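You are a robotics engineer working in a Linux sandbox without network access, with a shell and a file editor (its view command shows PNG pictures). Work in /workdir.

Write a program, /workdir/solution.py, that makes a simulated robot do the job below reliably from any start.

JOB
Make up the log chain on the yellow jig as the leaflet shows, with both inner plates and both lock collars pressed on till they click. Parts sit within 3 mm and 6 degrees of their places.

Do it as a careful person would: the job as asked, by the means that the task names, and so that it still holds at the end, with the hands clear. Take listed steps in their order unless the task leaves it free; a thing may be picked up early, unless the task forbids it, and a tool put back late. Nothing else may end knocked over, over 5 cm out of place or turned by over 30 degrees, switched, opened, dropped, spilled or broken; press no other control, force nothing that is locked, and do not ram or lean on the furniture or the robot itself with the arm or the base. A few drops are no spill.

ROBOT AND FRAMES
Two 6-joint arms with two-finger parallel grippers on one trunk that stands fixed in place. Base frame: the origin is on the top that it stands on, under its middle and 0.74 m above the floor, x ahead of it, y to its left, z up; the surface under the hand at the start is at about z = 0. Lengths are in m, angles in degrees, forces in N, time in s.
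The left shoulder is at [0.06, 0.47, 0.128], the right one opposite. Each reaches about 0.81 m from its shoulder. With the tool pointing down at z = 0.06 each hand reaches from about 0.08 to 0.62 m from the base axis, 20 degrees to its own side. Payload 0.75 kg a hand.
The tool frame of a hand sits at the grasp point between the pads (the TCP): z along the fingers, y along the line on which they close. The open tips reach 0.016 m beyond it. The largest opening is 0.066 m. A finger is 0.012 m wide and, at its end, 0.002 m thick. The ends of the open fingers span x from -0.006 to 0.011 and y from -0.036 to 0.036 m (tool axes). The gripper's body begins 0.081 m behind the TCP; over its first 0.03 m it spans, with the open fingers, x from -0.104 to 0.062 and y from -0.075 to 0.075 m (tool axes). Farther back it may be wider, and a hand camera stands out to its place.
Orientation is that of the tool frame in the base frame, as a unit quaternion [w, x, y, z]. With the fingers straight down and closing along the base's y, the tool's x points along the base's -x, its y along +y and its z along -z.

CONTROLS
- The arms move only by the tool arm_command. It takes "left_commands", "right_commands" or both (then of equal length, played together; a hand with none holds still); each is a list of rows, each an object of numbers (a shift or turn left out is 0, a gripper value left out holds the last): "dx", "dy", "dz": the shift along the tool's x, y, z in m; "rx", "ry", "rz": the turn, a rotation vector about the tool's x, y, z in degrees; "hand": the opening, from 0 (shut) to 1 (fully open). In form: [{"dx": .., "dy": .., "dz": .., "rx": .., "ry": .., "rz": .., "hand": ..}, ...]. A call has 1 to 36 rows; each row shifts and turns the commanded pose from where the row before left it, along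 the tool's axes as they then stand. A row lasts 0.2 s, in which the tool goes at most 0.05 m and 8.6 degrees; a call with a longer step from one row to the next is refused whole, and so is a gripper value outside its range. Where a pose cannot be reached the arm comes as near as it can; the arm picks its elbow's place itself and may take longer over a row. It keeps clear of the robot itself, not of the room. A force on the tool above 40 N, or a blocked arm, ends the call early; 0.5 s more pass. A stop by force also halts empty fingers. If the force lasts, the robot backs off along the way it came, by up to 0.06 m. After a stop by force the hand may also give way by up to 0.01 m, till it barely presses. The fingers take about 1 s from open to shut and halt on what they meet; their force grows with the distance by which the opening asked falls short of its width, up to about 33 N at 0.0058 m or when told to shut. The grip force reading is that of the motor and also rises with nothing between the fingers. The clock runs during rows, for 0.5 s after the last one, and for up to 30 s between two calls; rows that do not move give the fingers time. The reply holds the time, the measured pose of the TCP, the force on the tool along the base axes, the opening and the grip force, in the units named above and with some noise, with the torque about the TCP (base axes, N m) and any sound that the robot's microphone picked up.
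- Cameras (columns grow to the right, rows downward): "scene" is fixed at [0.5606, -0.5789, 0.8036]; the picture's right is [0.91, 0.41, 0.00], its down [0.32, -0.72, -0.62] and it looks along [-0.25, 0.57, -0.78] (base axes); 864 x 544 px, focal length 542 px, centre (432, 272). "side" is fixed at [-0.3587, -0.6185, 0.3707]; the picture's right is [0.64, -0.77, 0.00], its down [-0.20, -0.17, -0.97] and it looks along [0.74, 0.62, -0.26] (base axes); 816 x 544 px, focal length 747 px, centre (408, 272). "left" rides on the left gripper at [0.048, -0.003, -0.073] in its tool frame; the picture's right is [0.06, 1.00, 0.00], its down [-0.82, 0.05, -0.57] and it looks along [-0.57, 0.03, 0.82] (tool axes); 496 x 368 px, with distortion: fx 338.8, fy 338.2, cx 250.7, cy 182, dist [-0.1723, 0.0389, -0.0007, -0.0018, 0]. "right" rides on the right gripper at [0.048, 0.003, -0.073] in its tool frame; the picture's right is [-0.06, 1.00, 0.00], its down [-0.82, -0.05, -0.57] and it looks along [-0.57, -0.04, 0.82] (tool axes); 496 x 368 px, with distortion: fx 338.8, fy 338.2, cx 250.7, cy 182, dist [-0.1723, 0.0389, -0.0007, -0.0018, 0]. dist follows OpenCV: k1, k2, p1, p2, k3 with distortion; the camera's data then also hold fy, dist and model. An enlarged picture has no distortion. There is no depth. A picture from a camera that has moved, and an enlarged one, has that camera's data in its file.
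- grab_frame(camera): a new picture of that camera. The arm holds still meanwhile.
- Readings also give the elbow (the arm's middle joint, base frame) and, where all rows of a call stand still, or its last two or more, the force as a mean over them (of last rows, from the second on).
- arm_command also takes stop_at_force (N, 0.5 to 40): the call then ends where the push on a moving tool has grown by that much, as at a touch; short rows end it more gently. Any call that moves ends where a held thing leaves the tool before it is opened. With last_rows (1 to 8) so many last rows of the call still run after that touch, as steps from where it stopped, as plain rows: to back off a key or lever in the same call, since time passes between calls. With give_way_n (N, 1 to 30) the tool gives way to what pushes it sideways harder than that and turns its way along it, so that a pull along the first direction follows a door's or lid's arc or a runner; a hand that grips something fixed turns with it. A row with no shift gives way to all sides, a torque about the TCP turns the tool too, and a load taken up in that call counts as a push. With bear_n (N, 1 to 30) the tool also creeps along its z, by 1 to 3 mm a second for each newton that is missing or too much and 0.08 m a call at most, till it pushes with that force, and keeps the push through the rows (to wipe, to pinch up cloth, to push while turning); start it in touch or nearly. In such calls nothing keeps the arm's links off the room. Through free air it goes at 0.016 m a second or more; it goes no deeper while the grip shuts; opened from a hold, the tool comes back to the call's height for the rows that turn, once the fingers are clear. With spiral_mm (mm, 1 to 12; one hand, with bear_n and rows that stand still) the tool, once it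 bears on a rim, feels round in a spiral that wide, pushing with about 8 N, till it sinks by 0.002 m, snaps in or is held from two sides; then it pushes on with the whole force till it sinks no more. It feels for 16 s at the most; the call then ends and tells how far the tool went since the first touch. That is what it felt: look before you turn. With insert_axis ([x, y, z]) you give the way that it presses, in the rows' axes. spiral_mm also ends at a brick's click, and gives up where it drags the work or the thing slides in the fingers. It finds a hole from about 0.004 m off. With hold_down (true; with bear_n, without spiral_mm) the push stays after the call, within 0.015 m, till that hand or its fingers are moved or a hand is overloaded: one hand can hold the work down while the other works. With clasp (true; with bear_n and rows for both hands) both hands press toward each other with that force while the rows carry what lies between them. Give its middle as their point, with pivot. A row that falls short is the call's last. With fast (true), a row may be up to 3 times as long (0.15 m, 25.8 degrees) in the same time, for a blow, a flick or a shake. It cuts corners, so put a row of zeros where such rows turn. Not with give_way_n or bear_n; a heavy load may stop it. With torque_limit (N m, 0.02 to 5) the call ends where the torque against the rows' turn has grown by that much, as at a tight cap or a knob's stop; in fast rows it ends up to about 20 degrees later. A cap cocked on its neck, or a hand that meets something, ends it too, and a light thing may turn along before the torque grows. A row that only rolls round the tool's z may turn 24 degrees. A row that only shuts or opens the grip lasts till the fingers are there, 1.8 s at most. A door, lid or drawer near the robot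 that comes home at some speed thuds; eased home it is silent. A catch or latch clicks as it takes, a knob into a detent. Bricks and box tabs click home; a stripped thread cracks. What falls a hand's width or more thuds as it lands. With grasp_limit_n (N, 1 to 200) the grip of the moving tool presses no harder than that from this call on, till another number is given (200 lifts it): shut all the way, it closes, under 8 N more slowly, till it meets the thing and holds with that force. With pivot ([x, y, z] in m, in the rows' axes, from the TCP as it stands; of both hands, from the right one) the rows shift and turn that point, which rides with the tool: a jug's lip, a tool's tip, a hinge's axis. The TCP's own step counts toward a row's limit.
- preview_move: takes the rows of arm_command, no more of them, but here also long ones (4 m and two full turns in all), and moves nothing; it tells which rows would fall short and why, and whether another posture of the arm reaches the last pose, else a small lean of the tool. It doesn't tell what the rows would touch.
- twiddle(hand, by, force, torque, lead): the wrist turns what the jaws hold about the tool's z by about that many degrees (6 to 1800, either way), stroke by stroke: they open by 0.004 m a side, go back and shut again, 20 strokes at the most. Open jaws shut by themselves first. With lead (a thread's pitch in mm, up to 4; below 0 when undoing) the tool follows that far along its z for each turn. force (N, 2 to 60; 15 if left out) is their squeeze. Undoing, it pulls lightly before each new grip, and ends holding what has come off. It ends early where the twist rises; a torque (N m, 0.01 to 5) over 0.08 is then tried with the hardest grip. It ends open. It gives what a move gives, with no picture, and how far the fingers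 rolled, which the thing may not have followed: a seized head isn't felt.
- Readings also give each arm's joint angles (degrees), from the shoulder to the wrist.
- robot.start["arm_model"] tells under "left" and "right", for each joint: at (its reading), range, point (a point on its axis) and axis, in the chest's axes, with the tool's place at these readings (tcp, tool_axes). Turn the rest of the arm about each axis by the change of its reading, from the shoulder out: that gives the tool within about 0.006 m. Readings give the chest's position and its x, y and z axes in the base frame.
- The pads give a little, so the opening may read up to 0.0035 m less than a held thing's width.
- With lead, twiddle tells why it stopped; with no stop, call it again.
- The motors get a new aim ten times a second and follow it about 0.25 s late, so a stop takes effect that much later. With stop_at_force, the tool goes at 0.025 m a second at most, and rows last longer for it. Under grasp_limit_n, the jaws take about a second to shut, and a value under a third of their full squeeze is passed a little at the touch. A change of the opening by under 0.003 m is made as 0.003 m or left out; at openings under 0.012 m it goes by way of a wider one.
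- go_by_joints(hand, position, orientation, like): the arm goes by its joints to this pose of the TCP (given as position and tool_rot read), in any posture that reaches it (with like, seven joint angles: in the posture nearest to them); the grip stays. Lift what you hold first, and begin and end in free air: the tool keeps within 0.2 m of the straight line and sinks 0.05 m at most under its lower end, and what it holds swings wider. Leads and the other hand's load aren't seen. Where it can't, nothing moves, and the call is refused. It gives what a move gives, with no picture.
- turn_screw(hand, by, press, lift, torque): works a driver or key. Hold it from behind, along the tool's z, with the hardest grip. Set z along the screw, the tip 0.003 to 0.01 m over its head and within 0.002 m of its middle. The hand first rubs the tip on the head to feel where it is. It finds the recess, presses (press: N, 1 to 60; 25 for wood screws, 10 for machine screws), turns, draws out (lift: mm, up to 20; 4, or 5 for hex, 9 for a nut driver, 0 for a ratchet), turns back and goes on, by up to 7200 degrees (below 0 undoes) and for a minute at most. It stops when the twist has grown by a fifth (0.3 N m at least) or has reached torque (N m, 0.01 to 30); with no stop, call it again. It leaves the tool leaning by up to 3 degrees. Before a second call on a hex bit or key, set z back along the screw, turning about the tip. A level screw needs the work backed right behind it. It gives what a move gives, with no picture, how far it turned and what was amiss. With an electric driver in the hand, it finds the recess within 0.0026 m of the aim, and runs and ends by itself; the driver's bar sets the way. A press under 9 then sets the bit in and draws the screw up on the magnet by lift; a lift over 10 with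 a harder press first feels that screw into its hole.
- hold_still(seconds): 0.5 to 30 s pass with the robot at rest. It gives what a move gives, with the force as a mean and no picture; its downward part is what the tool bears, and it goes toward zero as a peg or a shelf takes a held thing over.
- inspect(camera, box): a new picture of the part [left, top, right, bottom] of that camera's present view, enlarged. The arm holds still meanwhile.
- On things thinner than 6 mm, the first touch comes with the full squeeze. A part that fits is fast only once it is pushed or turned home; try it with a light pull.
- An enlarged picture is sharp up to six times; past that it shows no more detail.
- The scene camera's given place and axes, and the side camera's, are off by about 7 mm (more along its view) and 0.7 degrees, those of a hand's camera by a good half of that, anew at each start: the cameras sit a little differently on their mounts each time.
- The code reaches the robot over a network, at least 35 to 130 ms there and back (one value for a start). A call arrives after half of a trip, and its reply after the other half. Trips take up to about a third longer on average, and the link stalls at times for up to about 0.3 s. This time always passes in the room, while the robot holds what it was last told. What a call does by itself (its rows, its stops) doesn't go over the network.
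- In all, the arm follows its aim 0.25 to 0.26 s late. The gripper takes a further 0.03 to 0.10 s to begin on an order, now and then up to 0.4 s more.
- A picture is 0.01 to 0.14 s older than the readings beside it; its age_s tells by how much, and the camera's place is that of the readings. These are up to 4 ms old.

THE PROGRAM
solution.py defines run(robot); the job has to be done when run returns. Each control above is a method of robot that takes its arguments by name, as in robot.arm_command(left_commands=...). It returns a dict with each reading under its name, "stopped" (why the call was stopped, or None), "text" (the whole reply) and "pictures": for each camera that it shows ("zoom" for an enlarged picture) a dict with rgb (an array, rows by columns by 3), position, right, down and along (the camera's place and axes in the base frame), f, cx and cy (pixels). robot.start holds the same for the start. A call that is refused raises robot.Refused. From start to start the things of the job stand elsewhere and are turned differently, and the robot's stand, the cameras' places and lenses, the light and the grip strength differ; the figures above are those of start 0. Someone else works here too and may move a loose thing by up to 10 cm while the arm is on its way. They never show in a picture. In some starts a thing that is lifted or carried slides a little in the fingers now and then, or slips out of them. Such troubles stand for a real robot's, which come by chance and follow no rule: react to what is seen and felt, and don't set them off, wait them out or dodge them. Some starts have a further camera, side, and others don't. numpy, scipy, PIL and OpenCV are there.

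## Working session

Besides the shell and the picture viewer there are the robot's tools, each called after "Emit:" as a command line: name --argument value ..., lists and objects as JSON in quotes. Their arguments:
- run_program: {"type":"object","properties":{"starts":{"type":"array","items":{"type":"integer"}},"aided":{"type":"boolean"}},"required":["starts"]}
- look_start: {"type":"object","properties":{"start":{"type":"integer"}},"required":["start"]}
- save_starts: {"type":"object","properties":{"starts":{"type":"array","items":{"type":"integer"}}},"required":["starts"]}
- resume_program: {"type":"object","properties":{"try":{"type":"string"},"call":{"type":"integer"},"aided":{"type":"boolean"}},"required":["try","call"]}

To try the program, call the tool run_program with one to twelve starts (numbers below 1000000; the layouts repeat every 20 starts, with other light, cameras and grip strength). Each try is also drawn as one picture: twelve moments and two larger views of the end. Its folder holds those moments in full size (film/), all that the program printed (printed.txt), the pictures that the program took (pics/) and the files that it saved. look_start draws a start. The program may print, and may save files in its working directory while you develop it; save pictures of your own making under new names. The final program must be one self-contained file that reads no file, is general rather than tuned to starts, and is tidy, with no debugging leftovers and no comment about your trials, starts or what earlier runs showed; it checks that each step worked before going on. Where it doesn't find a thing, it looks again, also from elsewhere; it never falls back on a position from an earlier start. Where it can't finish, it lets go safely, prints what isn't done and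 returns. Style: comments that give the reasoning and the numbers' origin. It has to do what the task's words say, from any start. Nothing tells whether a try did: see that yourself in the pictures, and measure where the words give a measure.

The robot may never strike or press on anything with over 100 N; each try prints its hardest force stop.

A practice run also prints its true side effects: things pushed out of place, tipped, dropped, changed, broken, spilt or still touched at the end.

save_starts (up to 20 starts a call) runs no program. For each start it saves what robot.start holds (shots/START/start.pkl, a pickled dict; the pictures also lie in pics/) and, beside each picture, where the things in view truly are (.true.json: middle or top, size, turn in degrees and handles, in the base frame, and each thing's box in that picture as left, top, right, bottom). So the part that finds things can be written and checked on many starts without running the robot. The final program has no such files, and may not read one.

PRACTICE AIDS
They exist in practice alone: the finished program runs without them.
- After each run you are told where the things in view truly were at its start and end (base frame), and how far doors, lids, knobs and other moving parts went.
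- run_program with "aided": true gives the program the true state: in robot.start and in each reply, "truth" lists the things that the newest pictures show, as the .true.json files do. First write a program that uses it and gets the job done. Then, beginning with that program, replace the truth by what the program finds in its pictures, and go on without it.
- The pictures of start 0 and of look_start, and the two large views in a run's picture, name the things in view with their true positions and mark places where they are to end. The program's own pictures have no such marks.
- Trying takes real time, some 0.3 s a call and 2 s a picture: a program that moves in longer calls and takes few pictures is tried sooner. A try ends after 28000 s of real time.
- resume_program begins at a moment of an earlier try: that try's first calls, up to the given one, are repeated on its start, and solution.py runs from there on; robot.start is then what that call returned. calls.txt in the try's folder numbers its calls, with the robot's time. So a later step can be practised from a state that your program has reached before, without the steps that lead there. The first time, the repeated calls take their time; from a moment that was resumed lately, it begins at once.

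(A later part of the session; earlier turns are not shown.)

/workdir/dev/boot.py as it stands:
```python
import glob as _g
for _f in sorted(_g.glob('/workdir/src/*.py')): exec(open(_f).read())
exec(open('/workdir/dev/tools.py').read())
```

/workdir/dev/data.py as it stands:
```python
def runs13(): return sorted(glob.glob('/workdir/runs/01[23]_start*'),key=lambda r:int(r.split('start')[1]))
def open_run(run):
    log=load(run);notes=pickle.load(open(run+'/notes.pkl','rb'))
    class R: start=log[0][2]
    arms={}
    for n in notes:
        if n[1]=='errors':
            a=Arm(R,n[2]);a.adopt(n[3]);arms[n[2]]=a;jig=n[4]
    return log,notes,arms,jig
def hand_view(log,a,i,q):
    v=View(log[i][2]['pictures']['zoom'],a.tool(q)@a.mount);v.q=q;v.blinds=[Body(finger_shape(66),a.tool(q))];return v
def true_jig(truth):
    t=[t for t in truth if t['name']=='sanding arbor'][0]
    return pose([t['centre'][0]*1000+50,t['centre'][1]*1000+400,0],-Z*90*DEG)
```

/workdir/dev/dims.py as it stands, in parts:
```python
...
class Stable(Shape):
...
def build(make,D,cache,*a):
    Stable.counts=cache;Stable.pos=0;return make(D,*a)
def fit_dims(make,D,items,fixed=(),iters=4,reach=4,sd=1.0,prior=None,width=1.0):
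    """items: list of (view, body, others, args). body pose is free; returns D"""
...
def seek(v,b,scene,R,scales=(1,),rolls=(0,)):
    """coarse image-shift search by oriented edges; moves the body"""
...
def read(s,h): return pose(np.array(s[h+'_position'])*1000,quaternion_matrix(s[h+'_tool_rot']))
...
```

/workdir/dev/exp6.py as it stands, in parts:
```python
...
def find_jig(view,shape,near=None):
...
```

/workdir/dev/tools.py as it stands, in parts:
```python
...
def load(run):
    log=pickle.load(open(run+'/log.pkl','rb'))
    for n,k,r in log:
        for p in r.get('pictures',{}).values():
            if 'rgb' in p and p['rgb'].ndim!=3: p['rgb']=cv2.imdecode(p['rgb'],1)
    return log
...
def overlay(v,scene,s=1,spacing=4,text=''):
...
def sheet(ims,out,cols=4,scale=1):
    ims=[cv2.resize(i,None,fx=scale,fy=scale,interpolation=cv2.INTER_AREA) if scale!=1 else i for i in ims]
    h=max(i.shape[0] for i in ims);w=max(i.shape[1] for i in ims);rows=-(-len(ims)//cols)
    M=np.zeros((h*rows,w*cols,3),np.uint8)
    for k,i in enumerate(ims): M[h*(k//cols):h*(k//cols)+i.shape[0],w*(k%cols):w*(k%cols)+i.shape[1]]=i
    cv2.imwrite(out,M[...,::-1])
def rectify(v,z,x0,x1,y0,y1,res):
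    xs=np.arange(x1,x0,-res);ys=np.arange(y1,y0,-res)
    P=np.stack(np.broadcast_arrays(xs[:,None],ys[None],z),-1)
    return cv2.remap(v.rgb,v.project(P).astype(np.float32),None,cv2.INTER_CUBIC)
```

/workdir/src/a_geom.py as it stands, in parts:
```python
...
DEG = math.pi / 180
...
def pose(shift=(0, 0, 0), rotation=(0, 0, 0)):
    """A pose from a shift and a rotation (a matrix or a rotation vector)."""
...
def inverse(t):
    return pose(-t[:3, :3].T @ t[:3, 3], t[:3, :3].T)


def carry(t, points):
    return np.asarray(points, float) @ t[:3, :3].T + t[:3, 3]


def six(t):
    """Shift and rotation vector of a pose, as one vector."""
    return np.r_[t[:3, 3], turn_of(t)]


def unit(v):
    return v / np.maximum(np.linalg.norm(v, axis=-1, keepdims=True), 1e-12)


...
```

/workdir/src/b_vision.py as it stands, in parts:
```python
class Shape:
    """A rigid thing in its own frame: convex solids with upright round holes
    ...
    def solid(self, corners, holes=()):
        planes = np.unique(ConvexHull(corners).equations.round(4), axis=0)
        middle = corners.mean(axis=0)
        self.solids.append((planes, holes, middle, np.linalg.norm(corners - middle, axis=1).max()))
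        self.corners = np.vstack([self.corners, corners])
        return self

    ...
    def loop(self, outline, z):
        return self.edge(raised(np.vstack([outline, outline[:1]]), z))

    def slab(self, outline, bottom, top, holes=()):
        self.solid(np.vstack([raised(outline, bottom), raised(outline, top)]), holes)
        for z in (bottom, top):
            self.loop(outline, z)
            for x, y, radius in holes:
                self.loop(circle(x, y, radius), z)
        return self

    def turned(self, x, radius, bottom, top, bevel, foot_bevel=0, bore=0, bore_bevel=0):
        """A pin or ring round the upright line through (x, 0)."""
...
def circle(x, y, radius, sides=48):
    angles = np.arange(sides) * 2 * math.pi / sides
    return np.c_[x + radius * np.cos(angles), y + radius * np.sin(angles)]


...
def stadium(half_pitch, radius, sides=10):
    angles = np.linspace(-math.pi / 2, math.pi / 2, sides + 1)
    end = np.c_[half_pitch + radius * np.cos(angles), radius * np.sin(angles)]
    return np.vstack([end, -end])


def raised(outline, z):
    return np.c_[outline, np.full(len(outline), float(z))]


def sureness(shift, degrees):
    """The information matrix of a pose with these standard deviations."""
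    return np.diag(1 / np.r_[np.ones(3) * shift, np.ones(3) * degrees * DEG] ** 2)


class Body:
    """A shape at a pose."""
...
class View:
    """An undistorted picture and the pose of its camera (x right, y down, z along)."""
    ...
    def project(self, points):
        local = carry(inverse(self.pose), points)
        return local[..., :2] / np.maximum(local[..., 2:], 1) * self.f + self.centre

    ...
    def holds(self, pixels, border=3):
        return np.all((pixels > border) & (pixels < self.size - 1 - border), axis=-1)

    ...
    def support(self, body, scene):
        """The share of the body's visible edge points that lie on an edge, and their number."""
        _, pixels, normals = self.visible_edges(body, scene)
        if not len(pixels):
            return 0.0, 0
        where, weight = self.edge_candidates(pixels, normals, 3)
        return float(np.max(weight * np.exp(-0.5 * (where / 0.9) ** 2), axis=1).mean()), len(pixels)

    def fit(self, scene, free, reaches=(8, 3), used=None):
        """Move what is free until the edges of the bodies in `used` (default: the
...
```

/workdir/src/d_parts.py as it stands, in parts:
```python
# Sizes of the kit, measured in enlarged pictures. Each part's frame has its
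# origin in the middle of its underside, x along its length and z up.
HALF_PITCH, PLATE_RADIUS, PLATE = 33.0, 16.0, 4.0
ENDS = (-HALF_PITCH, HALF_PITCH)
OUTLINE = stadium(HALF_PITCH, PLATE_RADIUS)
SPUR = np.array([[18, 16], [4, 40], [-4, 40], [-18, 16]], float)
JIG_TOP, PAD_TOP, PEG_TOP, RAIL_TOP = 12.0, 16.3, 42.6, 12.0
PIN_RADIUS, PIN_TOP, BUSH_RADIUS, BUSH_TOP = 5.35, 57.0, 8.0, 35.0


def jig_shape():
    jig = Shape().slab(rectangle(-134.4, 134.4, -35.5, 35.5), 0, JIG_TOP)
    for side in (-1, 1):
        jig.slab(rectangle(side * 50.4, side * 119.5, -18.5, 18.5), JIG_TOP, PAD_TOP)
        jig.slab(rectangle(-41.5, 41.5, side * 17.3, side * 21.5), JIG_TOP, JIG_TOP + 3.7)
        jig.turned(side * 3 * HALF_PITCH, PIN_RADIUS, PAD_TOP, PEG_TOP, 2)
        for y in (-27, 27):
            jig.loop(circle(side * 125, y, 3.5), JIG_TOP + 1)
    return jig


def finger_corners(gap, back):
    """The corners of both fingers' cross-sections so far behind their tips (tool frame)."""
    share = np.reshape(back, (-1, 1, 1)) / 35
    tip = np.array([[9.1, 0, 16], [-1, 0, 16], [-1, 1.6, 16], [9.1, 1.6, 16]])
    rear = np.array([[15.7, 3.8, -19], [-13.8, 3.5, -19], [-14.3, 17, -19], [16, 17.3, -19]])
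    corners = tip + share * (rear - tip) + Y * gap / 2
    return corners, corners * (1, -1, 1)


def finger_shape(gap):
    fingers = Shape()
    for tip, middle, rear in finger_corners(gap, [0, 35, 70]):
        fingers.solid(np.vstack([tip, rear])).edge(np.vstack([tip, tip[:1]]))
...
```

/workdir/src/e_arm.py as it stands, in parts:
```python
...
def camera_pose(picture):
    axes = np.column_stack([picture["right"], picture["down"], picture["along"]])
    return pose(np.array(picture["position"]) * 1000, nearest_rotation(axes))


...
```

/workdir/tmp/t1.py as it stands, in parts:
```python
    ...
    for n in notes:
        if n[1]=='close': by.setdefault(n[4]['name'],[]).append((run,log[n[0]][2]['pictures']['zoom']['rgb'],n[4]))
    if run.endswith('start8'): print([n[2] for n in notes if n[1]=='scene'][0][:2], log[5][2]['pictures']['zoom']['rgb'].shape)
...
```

View /workdir/tmp/o.png

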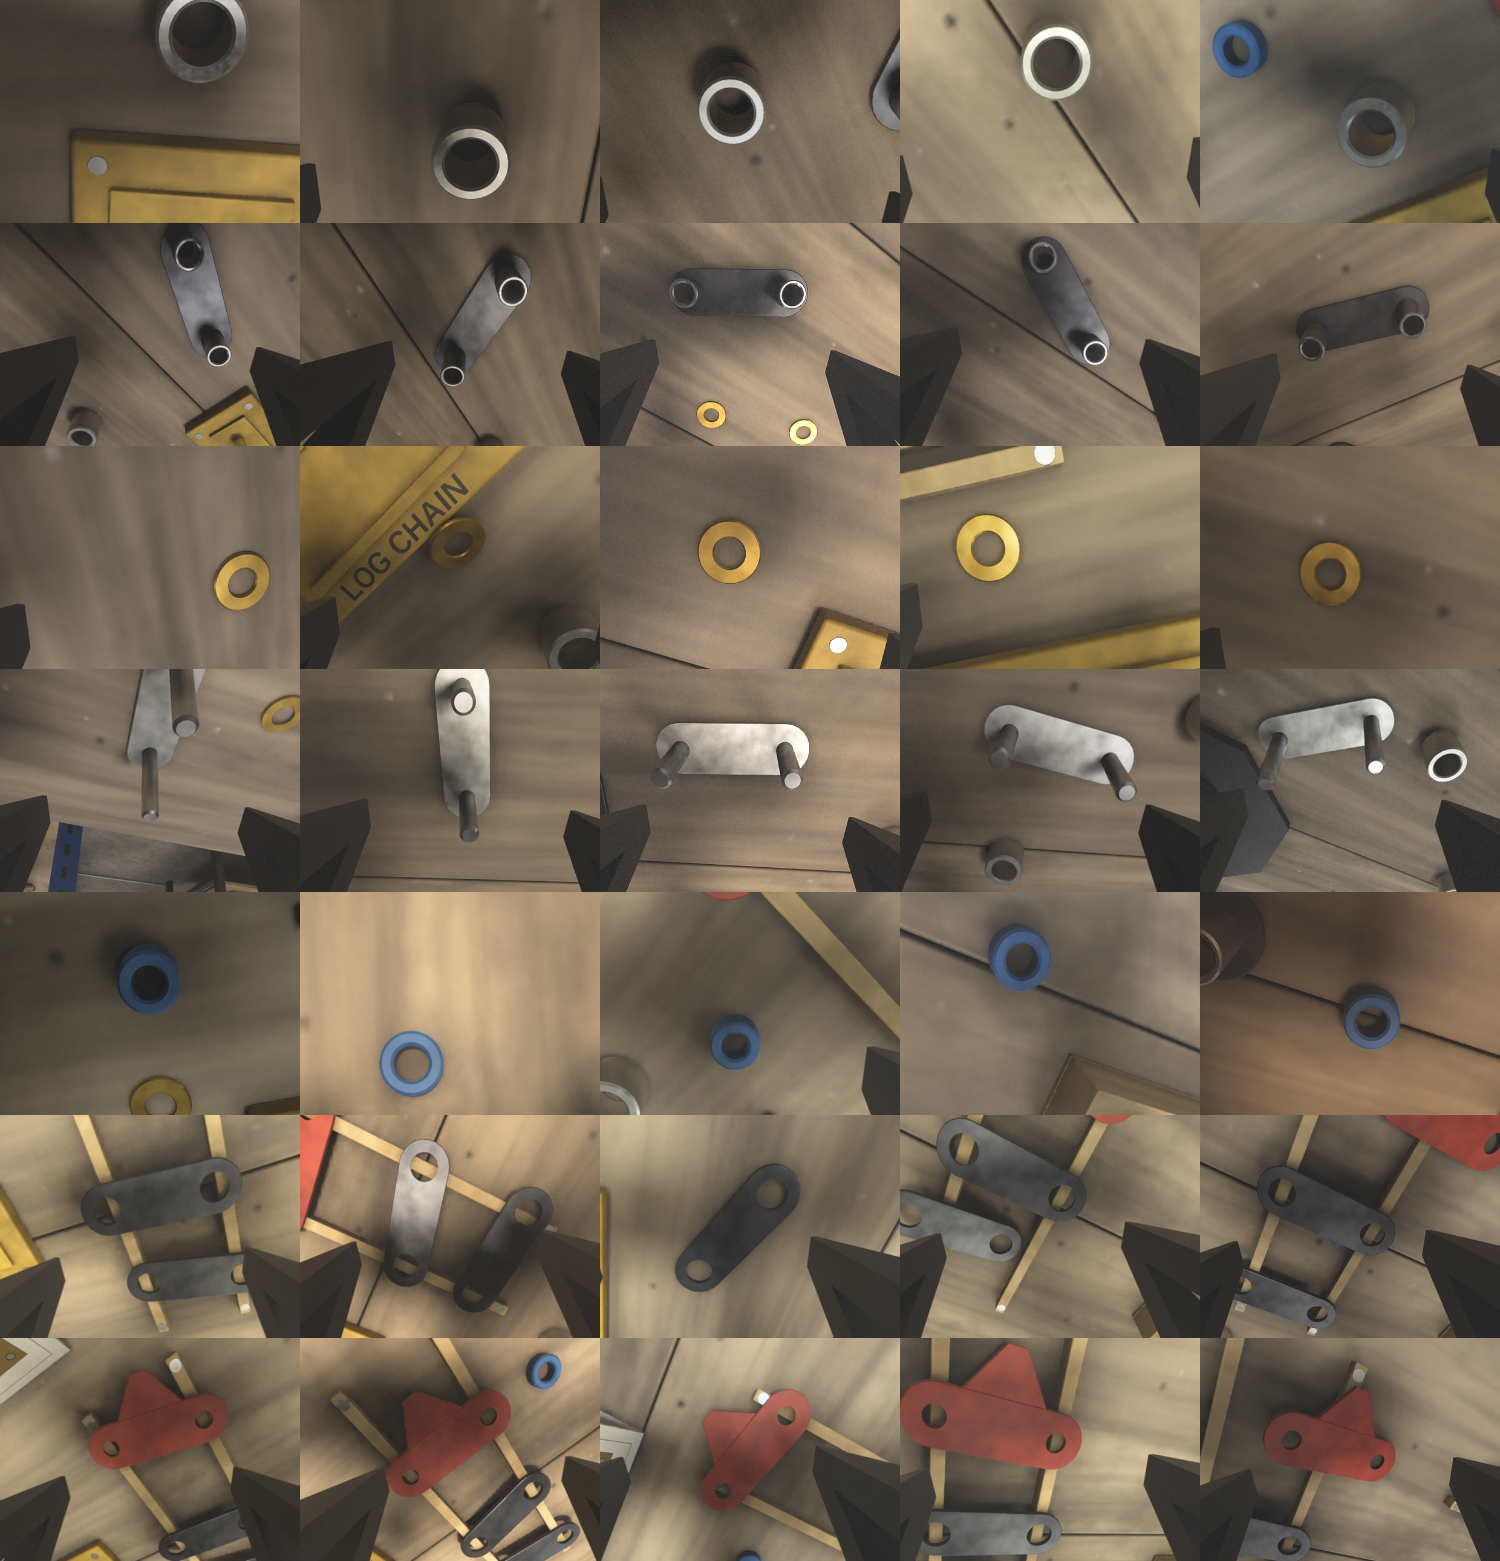

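```bash
cd /workdir && cat > tmp/t2.py <<'E'
exec(open('/workdir/dev/boot.py').read());exec(open('dev/data.py').read());exec(open('dev/dims.py').read())
def ring_d(D):
    s=Stable();s.solid(np.vstack([raised(circle(0,0,D['R'],20),z) for z in (0,D['h']-D['b'])]),[(0,0,D['r'])])
    s.loop(circle(0,0,D['R']),D['fb']);s.loop(circle(0,0,D['R']-D['b']),D['h'])
    if D['b']: s.loop(circle(0,0,D['R']),D['h']-D['b'])
    s.loop(circle(0,0,D['r']+D['ib']),D['h'])
    if D['ib']: s.loop(circle(0,0,D['r']),D['h']-D['ib'])
    s.loop(circle(0,0,D['r']),D['ib']);s.tubes.append((0,D['R'],D['fb'],D['h']-D['b']));return s
def plate_d(D): return Stable().slab(stadium(D['p'],D['R']),0,D['t'],[(-D['p'],0,D['r']),(D['p'],0,D['r'])])
def spur_d(D):
    return plate_d(D).slab(np.array([[D['a'],D['R']],[D['c'],D['e']],[-D['c'],D['e']],[-D['a'],D['R']]]),0,D['t'])
def pin_d(D):
    s=Stable().slab(stadium(D['p'],D['R']),0,D['t'])
    for x in (-1,1): s.turned(x*D['p'],D['pr'],D['t'],D['h'],D['b'])
    return s
def bush_d(D):
    s=Stable().slab(stadium(D['p'],D['R']),0,D['t'])
    for x in (-1,1): s.turned(x*D['p'],D['pr'],D['t'],D['h'],D['b'],0,D['r'],D['ib'])
    return s
K={'chain roller':(ring_d,dict(R=14,r=9.5,h=26,b=.8,fb=.8,ib=.8),('h','fb')),'lock collar':(ring_d,dict(R=10.5,r=6,h=11,b=.8,fb=.8,ib=.8),('h','fb')),
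'brass shim':(ring_d,dict(R=12.5,r=6.3,h=2,b=0,fb=0,ib=0),('b','fb','ib')),'inner plate':(plate_d,dict(p=33,R=16,t=4,r=9),('p',)),
'spur plate':(spur_d,dict(p=33,R=16,t=4,r=6.3,a=18,c=4,e=40),('p',)),'pin link':(pin_d,dict(p=33,R=16,t=4,pr=5.35,h=57,b=1.5),('p',)),'bush link':(bush_d,dict(p=33,R=16,t=4,pr=8,h=35,b=.8,r=6,ib=.3),('p',))}
items={k:[] for k in K}
for run in runs13():
    log,notes,arms,jig=open_run(run);G=jig@inverse(true_jig(log[0][2]['truth']+[n for n in notes if n[1]=='close'][-1][5]+sum([n[2] for n in notes if n[1]=='scene'],[])));res=[]
    for n in notes:
        if n[1]!='close' or n[2] not in arms: continue
        t=n[4];c=np.array(t['centre'])*1000
        now=[u for u in n[5] if u['name']==t['name'] and np.linalg.norm(np.array(u['centre'])*1000-c)<3]
        if not now: print(run,'moved',t['name']);continue
        if t['tilt']>0: continue
        v=hand_view(log,arms[n[2]],n[0],n[3]);make,D,_=K[t['name']]
        T=G@pose([c[0],c[1],t['foot_top_z'][0]*1000],Z*t['yaw']*DEG)
        if t['name']=='spur plate': T=T@pose([0,-12,0])
        b=Body(build(make,D,[]),T.copy());seek(v,b,[b],30);b.pose[:3,:3]=T[:3,:3]
        rays=b.pose[:3,3]-v.pose[:3,3];b.pose[:3,3]=v.pose[:3,3]+rays*(T[2,3]-v.pose[2,3])/rays[2]
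        v.fit([b],{b:sureness([5,5,1],[.5,.5,3])},(10,5,3));su=v.support(b,[b])
        res.append(np.r_[c[:2],b.pose[:3,3]-T[:3,3],su[0]])
        if su[0]>.4: items[t['name']].append((v,b,[],()))
    res=np.array(res);g=res[res[:,5]>.4]
    A=np.vstack([np.c_[np.ones(len(g)),0*g[:,0],-g[:,1]],np.c_[0*g[:,0],np.ones(len(g)),g[:,0]-350]]);y=np.r_[g[:,2],g[:,3]];s=np.linalg.lstsq(A,y,rcond=None)[0]
    print(run[-8:],len(g),len(res),'shift',s[:2],'yaw %.2f'%(s[2]/DEG),'rms %.2f max %.2f'%((y-A@s).std(),np.abs(y-A@s).max()),'z %.2f %.2f'%(g[:,4].mean(),g[:,4].std()))
ims=[]
for k,(make,D,fixed) in K.items():
    print(k,len(items[k]),end=': ');fit_dims(make,D,items[k],fixed,iters=6,prior=sureness([5,5,.7],[.5,.5,3]))
    for v,b,_,_ in items[k][:2]:
        c=v.project(b.pose[:3,3]+Z*D.get('h',4)/2);r=np.abs(v.project(carry(b.pose,b.shape.corners))-c).max()+8;s=190/r
        im=overlay(v,[b],s,7);c=((c+.5)*s).astype(int);im=np.pad(im,((200,200),(200,200),(0,0)));ims.append(im[c[1]+10:c[1]+390,c[0]+10:c[0]+390])
sheet(ims,'tmp/o.png',4,1)
E
python3 tmp/t2.py
```

```text
3_start3 8 8 shift [ 1.15 -5.6 ] yaw 0.46 rms 0.50 max 1.03 z -1.41 1.71
3_start4 11 11 shift [-0.77 -5.24] yaw -0.35 rms 0.80 max 1.94 z -1.22 1.52
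3_start5 11 11 shift [-0.92 -5.02] yaw -0.46 rms 0.63 max 1.41 z -1.44 1.82
3_start7 14 14 shift [ 0.14 -4.67] yaw 0.32 rms 0.56 max 1.28 z -0.90 1.40
2_start8 14 14 shift [ 0.43 -5.17] yaw 0.27 rms 0.51 max 1.26 z -1.18 1.29
_start10 12 12 shift [ 0.01 -4.76] yaw 0.28 rms 0.49 max 1.31 z -1.08 1.66
_start11 10 10 shift [ 0.73 -5.65] yaw 0.50 rms 0.45 max 0.99 z -1.51 1.72
_start12 12 12 shift [ 0.91 -5.17] yaw 0.39 rms 0.55 max 1.17 z -1.78 1.43
_start14 13 13 shift [-0.67 -5.15] yaw -0.30 rms 0.48 max 1.23 z -1.29 1.52
_start15 12 13 shift [-0.92 -4.88] yaw -0.27 rms 0.46 max 1.10 z -1.66 1.35
_start17 12 12 shift [-0.05 -5.17] yaw -0.02 rms 0.60 max 1.52 z -1.49 1.50
_start18 12 12 shift [ 0.18 -5.26] yaw 0.00 rms 0.47 max 0.97 z -1.43 1.37
_start19 11 12 shift [-0.47 -4.75] yaw -0.43 rms 1.03 max 3.06 z -0.90 1.54
chain roller 50: R=13.97(0.01) r=9.06(0.01) b=0.98(0.01) ib=1.01(0.01) last step 0.023
lock collar 19: R=10.60(0.01) r=5.79(0.01) b=1.00(0.01) ib=1.03(0.01) last step 0.001
brass shim 18: R=12.26(0.01) r=6.61(0.01) h=2.28(0.05) last step 0.159
inner plate 19: R=15.84(0.01) t=3.88(0.05) r=8.74(0.01) last step 0.016
spur plate 9: R=15.78(0.01) t=1.97(0.09) r=5.89(0.01) a=21.90(0.04) c=4.90(0.04) e=39.96(0.04) last step 0.7
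pin link 13: R=15.77(0.01) t=4.43(0.09) pr=5.45(0.01) h=57.95(0.11) b=1.45(0.01) last step 0.009
bush link 24: R=15.88(0.01) t=3.37(0.06) pr=8.14(0.01) h=33.28(0.07) b=0.52(0.01) r=6.41(0.01) ib=0.05(0.01) last step 0.126
```

View /workdir/tmp/o.png

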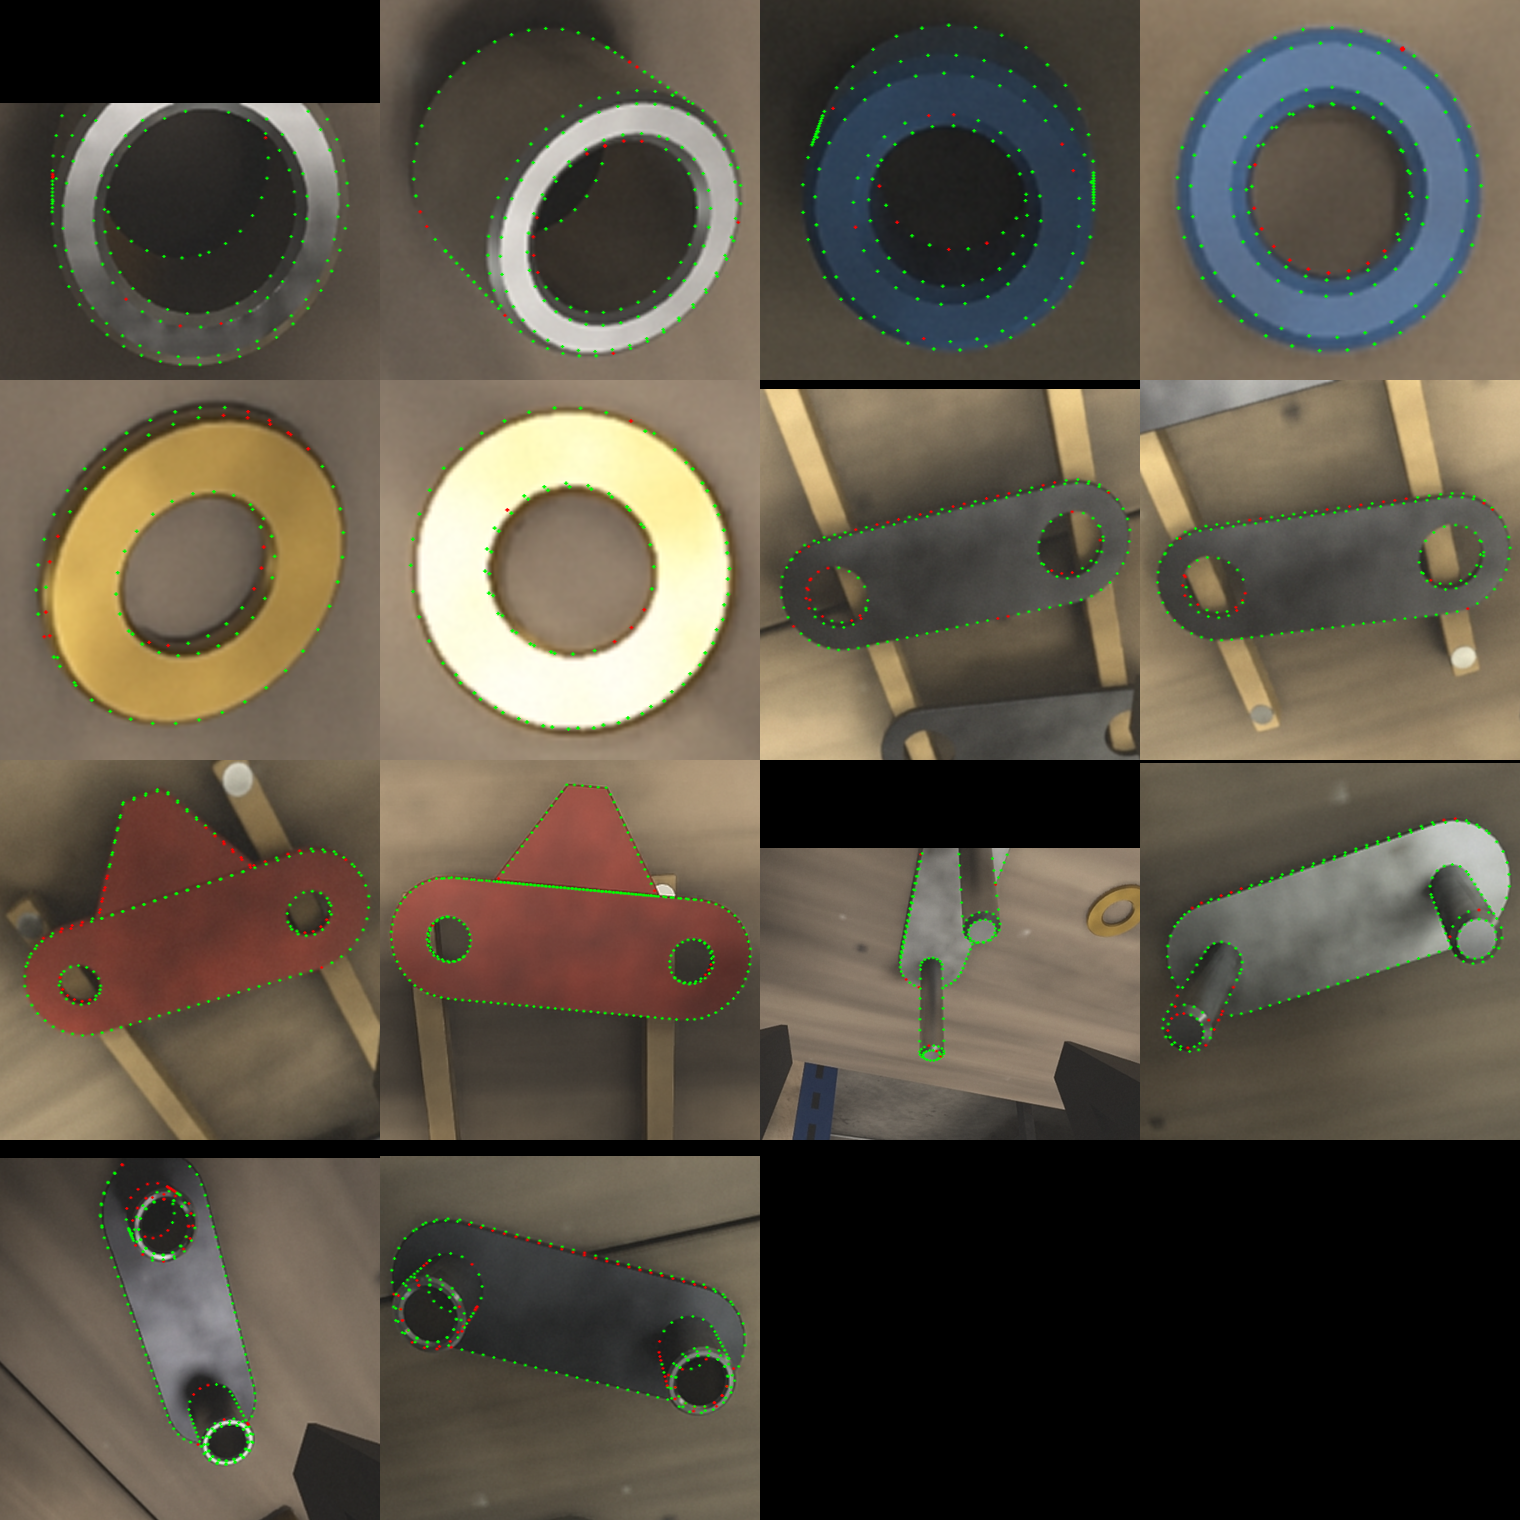

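```bash
cd /workdir && cat > tmp/t3.py <<'E'
src=open('tmp/t2.py').read();exec(src[:src.index("ims=[]\nfor k,(make")].replace("print(run[-8:]","(run[-8:]"))
pickle.dump({k:[(v.rgb,v.f,v.centre,v.pose,v.blinds[0].pose,b.pose) for v,b,_,_ in l] for k,l in items.items()},open('tmp/items.pkl','wb'))
ims=[]
for k,h,n in (('bush link',33,8),('pin link',55,4),('inner plate',2,2),('spur plate',2,2)):
    c=[]
    for v,b,_,_ in items[k]:
        for x in (-33,33):
            p=carry(b.pose,[x,0,h]);px=v.project(p);r=(13 if h>3 else 20)*v.f/np.linalg.norm(p-v.pose[:3,3])
            if v.holds(px,r): c.append((r*(1.3-abs(unit(p-v.pose[:3,3])[2])),v,px,r))
    for _,v,px,r in sorted(c,key=lambda c:-c[0])[:n]:
        im=cv2.getRectSubPix(v.rgb,(int(2*r),int(2*r)),tuple(px));ims.append(np.clip(cv2.resize(im,(250,250),interpolation=cv2.INTER_CUBIC)**.7*6.,0,255).astype(np.uint8))
sheet(ims,'tmp/o.png',4,1)
E
python3 tmp/t3.py
```

```text
(no output)
```

View /workdir/tmp/o.png

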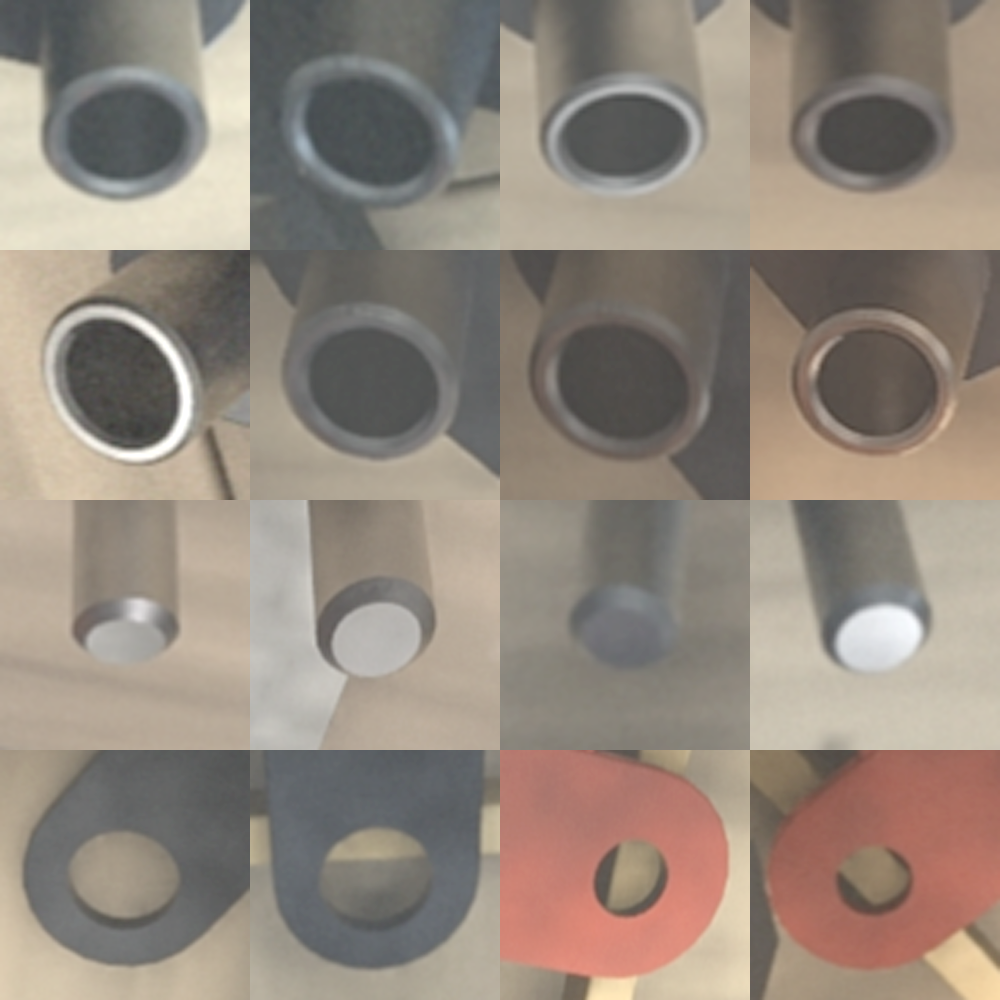

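```bash
cd /workdir && cat > tmp/t3.py <<'E'
src=open('tmp/t2.py').read();exec(src[:src.index("items={k")])
raw=pickle.load(open('tmp/items.pkl','rb'))
def mk(l):
    out=[]
    for rgb,f,c,P,B,T in l:
        v=View(dict(rgb=rgb,f=f,cx=c[0]+.5,cy=c[1]+.5),P);v.blinds=[Body(finger_shape(66),B)];out.append((v,Body(None,T.copy()),[],()))
    return out
it=mk(raw['bush link'])
for i in it: i[1].pose[2,3]=0
fit_dims(bush_d,dict(p=33,R=15.85,t=4,pr=8.3,h=35,b=.7,r=5.9,ib=.7),it,('p','t'),iters=8,prior=sureness([5,5,.5],[.3,.3,3]))
print([round(i[1].pose[2,3],1) for i in it])
it=mk(raw['pin link'])
for i in it: i[1].pose[2,3]=0
fit_dims(pin_d,dict(p=33,R=15.85,t=4,pr=5.5,h=57,b=1.5),it,('p','t'),iters=8,prior=sureness([5,5,.5],[.3,.3,3]))
print([round(i[1].pose[2,3],1) for i in it])
def shim_d(D):
    s=Stable();s.solid(np.vstack([raised(circle(0,0,D['R'],20),z) for z in (0,2)]),[(0,0,D['r'])])
    return s.loop(circle(0,0,D['R']),2).loop(circle(0,0,D['r']),2).loop(circle(0,0,D['R0']),0).loop(circle(0,0,D['r0']),0)
it=mk(raw['brass shim'])
for i in it: i[1].pose[2,3]=0
fit_dims(shim_d,dict(R=12.2,r=6.6,R0=12.5,r0=6.3),it,(),iters=8,prior=sureness([5,5,.3],[.3,.3,3]))
print([round(i[1].pose[2,3],1) for i in it])
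it=mk(raw['spur plate'])
fit_dims(spur_d,dict(p=33,R=15.8,t=4,r=6,a=22,c=5,e=40),it,('p','t'),iters=8,prior=sureness([5,5,1],[.5,.5,3]))
print([round(i[1].pose[2,3],1) for i in it])
ims=[]
for run in runs13()[4:5]+runs13()[9:10]:
    log,notes,arms,jig=open_run(run)
    ims+=[log[n[0]][2]['pictures']['zoom']['rgb'] for n in notes if n[1]=='scene'][1:]
sheet(ims[:6],'tmp/o.png',3,.62)
E
python3 tmp/t3.py
```

```text
R=15.77(0.01) pr=8.14(0.01) h=34.17(0.05) b=0.29(0.01) r=6.55(0.01) ib=0.03(0.01) last step 0.021
[np.float64(2.4), np.float64(1.3), np.float64(0.7), np.float64(2.2), np.float64(1.6), np.float64(2.1), np.float64(0.4), np.float64(2.6), np.float64(0.4), np.float64(1.1), np.float64(0.9), np.float64(0.5), np.float64(0.8), np.float64(-0.1), np.float64(1.4), np.float64(3.2), np.float64(0.8), np.float64(1.8), np.float64(1.1), np.float64(-0.4), np.float64(1.7), np.float64(1.6), np.float64(2.5), np.float64(0.5)]
R=15.77(0.01) pr=5.45(0.01) h=57.49(0.08) b=1.45(0.01) last step 0.001
[np.float64(-0.3), np.float64(-0.4), np.float64(0.1), np.float64(0.5), np.float64(0.2), np.float64(0.1), np.float64(-0.3), np.float64(-0.0), np.float64(0.3), np.float64(1.0), np.float64(0.3), np.float64(-0.5), np.float64(0.6)]
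R=12.07(0.01) r=6.58(0.01) R0=12.32(0.01) r0=6.63(0.01) last step 0.038
[np.float64(-0.2), np.float64(-0.6), np.float64(-1.0), np.float64(0.9), np.float64(-0.7), np.float64(-0.6), np.float64(-1.1), np.float64(-0.5), np.float64(-0.6), np.float64(-0.9), np.float64(-1.5), np.float64(-0.9), np.float64(-2.0), np.float64(-0.0), np.float64(-1.3), np.float64(-1.5), np.float64(-0.9), np.float64(-0.9)]
R=15.74(0.01) r=5.91(0.01) a=21.99(0.04) c=4.88(0.04) e=39.78(0.04) last step 0.002
[np.float64(12.9), np.float64(12.1), np.float64(13.4), np.float64(12.6), np.float64(13.1), np.float64(12.5), np.float64(12.2), np.float64(12.6), np.float64(12.0)]
```

View /workdir/tmp/o.png

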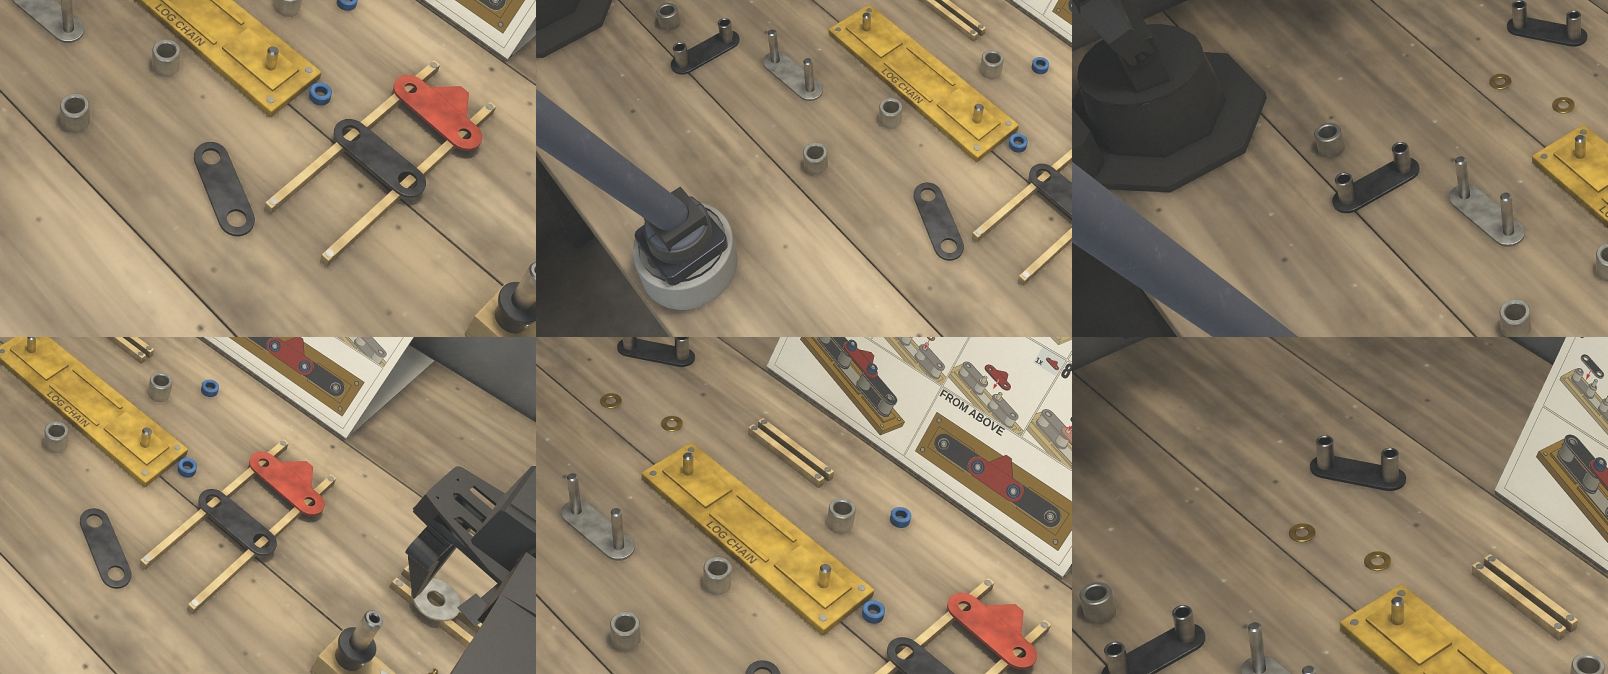

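```bash
cd /workdir && python3 - <<'E'
s=open('src/d_parts.py').read()
a=s.index("# Sizes of the kit");b=s.index("def jig_shape")
s=s[:a]+'''# Sizes of the kit, measured in enlarged pictures. Each part's frame has its
# origin in the middle of its underside, x along its length and z up.
HALF_PITCH, PLATE_RADIUS, PLATE = 33.0, 15.8, 4.0
ENDS = (-HALF_PITCH, HALF_PITCH)
OUTLINE = stadium(HALF_PITCH, PLATE_RADIUS)
SPUR = np.array([[22, PLATE_RADIUS], [5, 39.8], [-5, 39.8], [-22, PLATE_RADIUS]])
JIG_TOP, PAD_TOP, PEG_TOP, RAIL_TOP = 12.0, 16.3, 42.6, 12.0
PIN_RADIUS, PIN_TOP, BUSH_RADIUS, BUSH_TOP = 5.45, 57.0, 8.2, 35.0


def plate_shape(bore=0):
    return Shape().slab(OUTLINE, 0, PLATE, [(x, 0, bore) for x in ENDS] if bore else ())


def link_shape(radius, top, bevel, bore=0):
    link = plate_shape(bore)
    for x in ENDS:
        link.turned(x, radius, PLATE, top, bevel, 0, bore, bevel)
    return link


SHAPES = {
    "pin link": link_shape(PIN_RADIUS, PIN_TOP, 1.5),
    "bush link": link_shape(BUSH_RADIUS, BUSH_TOP, 0.6, 5.9),
    "chain roller": Shape().turned(0, 14, 0, 26, 1, 1, 9, 1),
    "inner plate": plate_shape(8.75),
    "brass shim": Shape().slab(circle(0, 0, 12.2), 0, 2, [(0, 0, 6.55)]),
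    "spur plate": plate_shape(5.9).slab(SPUR, 0, PLATE),
    "lock collar": Shape().turned(0, 10.6, 0, 11, 1, 1, 5.8, 1),
}


'''+s[b:]
s=s.replace("jig.turned(side * 3 * HALF_PITCH, PIN_RADIUS,","jig.turned(side * 3 * HALF_PITCH, 5.35,")
open('src/d_parts.py','w').write(s)
E
cat >> dev/data.py <<'E'
def true_body(t):
    c=np.array(t['centre'])*1000;S=SHAPES[t['name']];mid=(S.corners.min(0)+S.corners.max(0))/2
    b=Body(S,pose(c,Z*t['yaw']*DEG)@pose(-mid));b.name=t['name'];b.tilt=t['tilt']
    if t['tilt']==0: b.pose[2,3]=t['foot_top_z'][0]*1000
    return b
def all_truth(log,notes):
    seen={}
    for t in log[0][2]['truth']+sum([n[2] for n in notes if n[1]=='scene'],[]): seen[t['name'],round(t['centre'][0]*1000),round(t['centre'][1]*1000)]=t
    return list(seen.values())
def true_jig(truth):
    t=[t for t in truth if t['name']=='sanding arbor'][0]
    return pose([t['centre'][0]*1000+50,t['centre'][1]*1000+405,0],-Z*90*DEG)
def scene_views(log,notes):
    return [View(p,camera_pose(p)) for p in [log[n[0]][2]['pictures']['zoom'] for n in notes if n[1]=='scene']]
E
cat > tmp/t3.py <<'E'
exec(open('/workdir/dev/boot.py').read());exec(open('dev/data.py').read());exec(open('dev/exp6.py').read())
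JS=jig_shape();out={}
for run in runs13():
    log=load(run);notes=pickle.load(open(run+'/notes.pkl','rb'));T=all_truth(log,notes);V=scene_views(log,notes)
    J=true_jig(T);r=find_jig(V[0],JS);C=J@inverse(r[2])@V[0].pose
    jig=Body(JS,J.copy());B=[true_body(t) for t in T if t['name'] in SHAPES and t['tilt']==0];info=sureness(5,.5)
    for rep in range(2):
      info=sureness(5,.5)
      for v in V:
        v.pose=C;g=v.fit([jig]+B,{v:info},(10,5,3),used=B);C=v.pose;info=info+g*.02
    V[0].pose=C;V[0].fit([jig]+B,{jig:sureness(5,1)},(8,3),used=[jig])
    print(run[-8:],len(B),six(inverse(J)@jig.pose)*[1,1,1,57,57,57],six(inverse(C)@camera_pose(log[0][2]['pictures']['scene']))*[1,1,1,57,57,57],C[:3,3])
    out[run]=(C,jig.pose)
pickle.dump(out,open('tmp/scene_true.pkl','wb'))
for t in T:
    if t['name'] not in SHAPES: print(t)
run=runs13()[4];log=load(run);notes=pickle.load(open(run+'/notes.pkl','rb'));V=scene_views(log,notes);C,J=out[run]
for v in V: v.pose=C
p=log[0][2]['pictures']['scene'];v0=View(p,C)
a=rectify(V[1],12,200,560,-320,-100,.5);b=rectify(V[5],12,400,560,-60,160,.5)
sheet([a,b],'tmp/o1.png',2)
sheet([cv2.resize(v0.rgb,None,fx=1.6,fy=1.6,interpolation=cv2.INTER_CUBIC)],'tmp/o.png',1)
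E
python3 tmp/t3.py
```

```text
3_start3 11 [-1.1   1.01 -1.67  0.19  0.13  0.12] [ 6.66 -4.31  2.82  0.14  1.08  0.31] [-490.64 -718.9   934.  ]
3_start4 13 [-0.49  0.43 -0.92  0.11  0.11  0.11] [-2.85 -6.13  5.8   0.13  0.49  0.06] [-370.82 -520.23  693.29]
3_start5 12 [ 1.31  0.42  1.03  0.34 -0.07  0.05] [ 0.84  1.3   2.65 -0.84  0.13 -0.45] [ 504.88 -563.04  748.31]
3_start7 14 [-0.5   0.38 -1.18  0.04  0.11  0.11] [-1.16 -0.94 10.29  0.67 -0.26 -0.33] [-227.28 -495.73  787.9 ]
2_start8 14 [-1.49  1.23 -2.84 -0.01  0.21  0.12] [ 0.63  3.03  0.32  0.62 -0.17  0.33] [-139.16 -440.97  804.59]
_start10 13 [-1.43  0.77 -2.19  0.07  0.01 -0.18] [-3.18 -7.8  -3.81  0.27 -0.29  0.18] [-420.65 -762.3   866.62]
_start11 12 [-1.61  1.56 -2.32  0.07  0.22  0.12] [ -5.14  -9.82 -11.51  -0.01   0.75  -0.37] [-443.03 -785.21  827.69]
_start12 13 [-1.05  1.64 -2.5   0.11  0.27  0.21] [-5.36 -0.46  0.97  1.38 -0.36 -0.23] [-264.93 -428.41  702.75]
_start14 13 [-2.12  2.07 -3.16  0.31  0.33  0.26] [-0.82 -7.01 10.89  0.33 -0.26 -0.84] [-238.34 -528.17  628.44]
_start15 13 [-0.93  1.25 -2.47 -0.06  0.27  0.14] [ 3.29 -6.54 -5.45 -0.2  -0.59 -0.23] [-198.47 -438.73  771.11]
_start17 13 [ 1.3   1.74 -2.98  0.05 -0.18 -0.1 ] [ 1.12 -3.58  3.57 -0.56  0.53  0.53] [-209.64  509.25  757.59]
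_start18 12 [ 0.47 -0.14 -0.31 -0.15 -0.02 -0.06] [-1.4   2.13 -2.97 -0.3  -0.17 -0.04] [ 621.59 -487.73  771.43]
_start19 12 [ 0.02 -0.42 -0.16 -0.05 -0.02  0.09] [ 0.19  2.15 -5.38  0.03  0.23  0.74] [ -61.36 -444.18  819.83]
{'name': 'sanding arbor', 'centre': [0.305, -0.43, 0.061], 'size': [0.033, 0.033, 0.11], 'yaw': -90.0, 'tilt': 0, 'foot_top_z': [0.006, 0.116]}
{'name': 'wide washer', 'centre': [0.435, -0.45, 0.014], 'size': [0.047, 0.047, 0.003], 'yaw': 90.0, 'tilt': 0, 'foot_top_z': [0.012, 0.015]}
{'name': 'pilot drill', 'centre': [0.305, -0.49, 0.059], 'size': [0.006, 0.006, 0.11], 'yaw': 90.0, 'tilt': 0, 'foot_top_z': [0.004, 0.114]}
```

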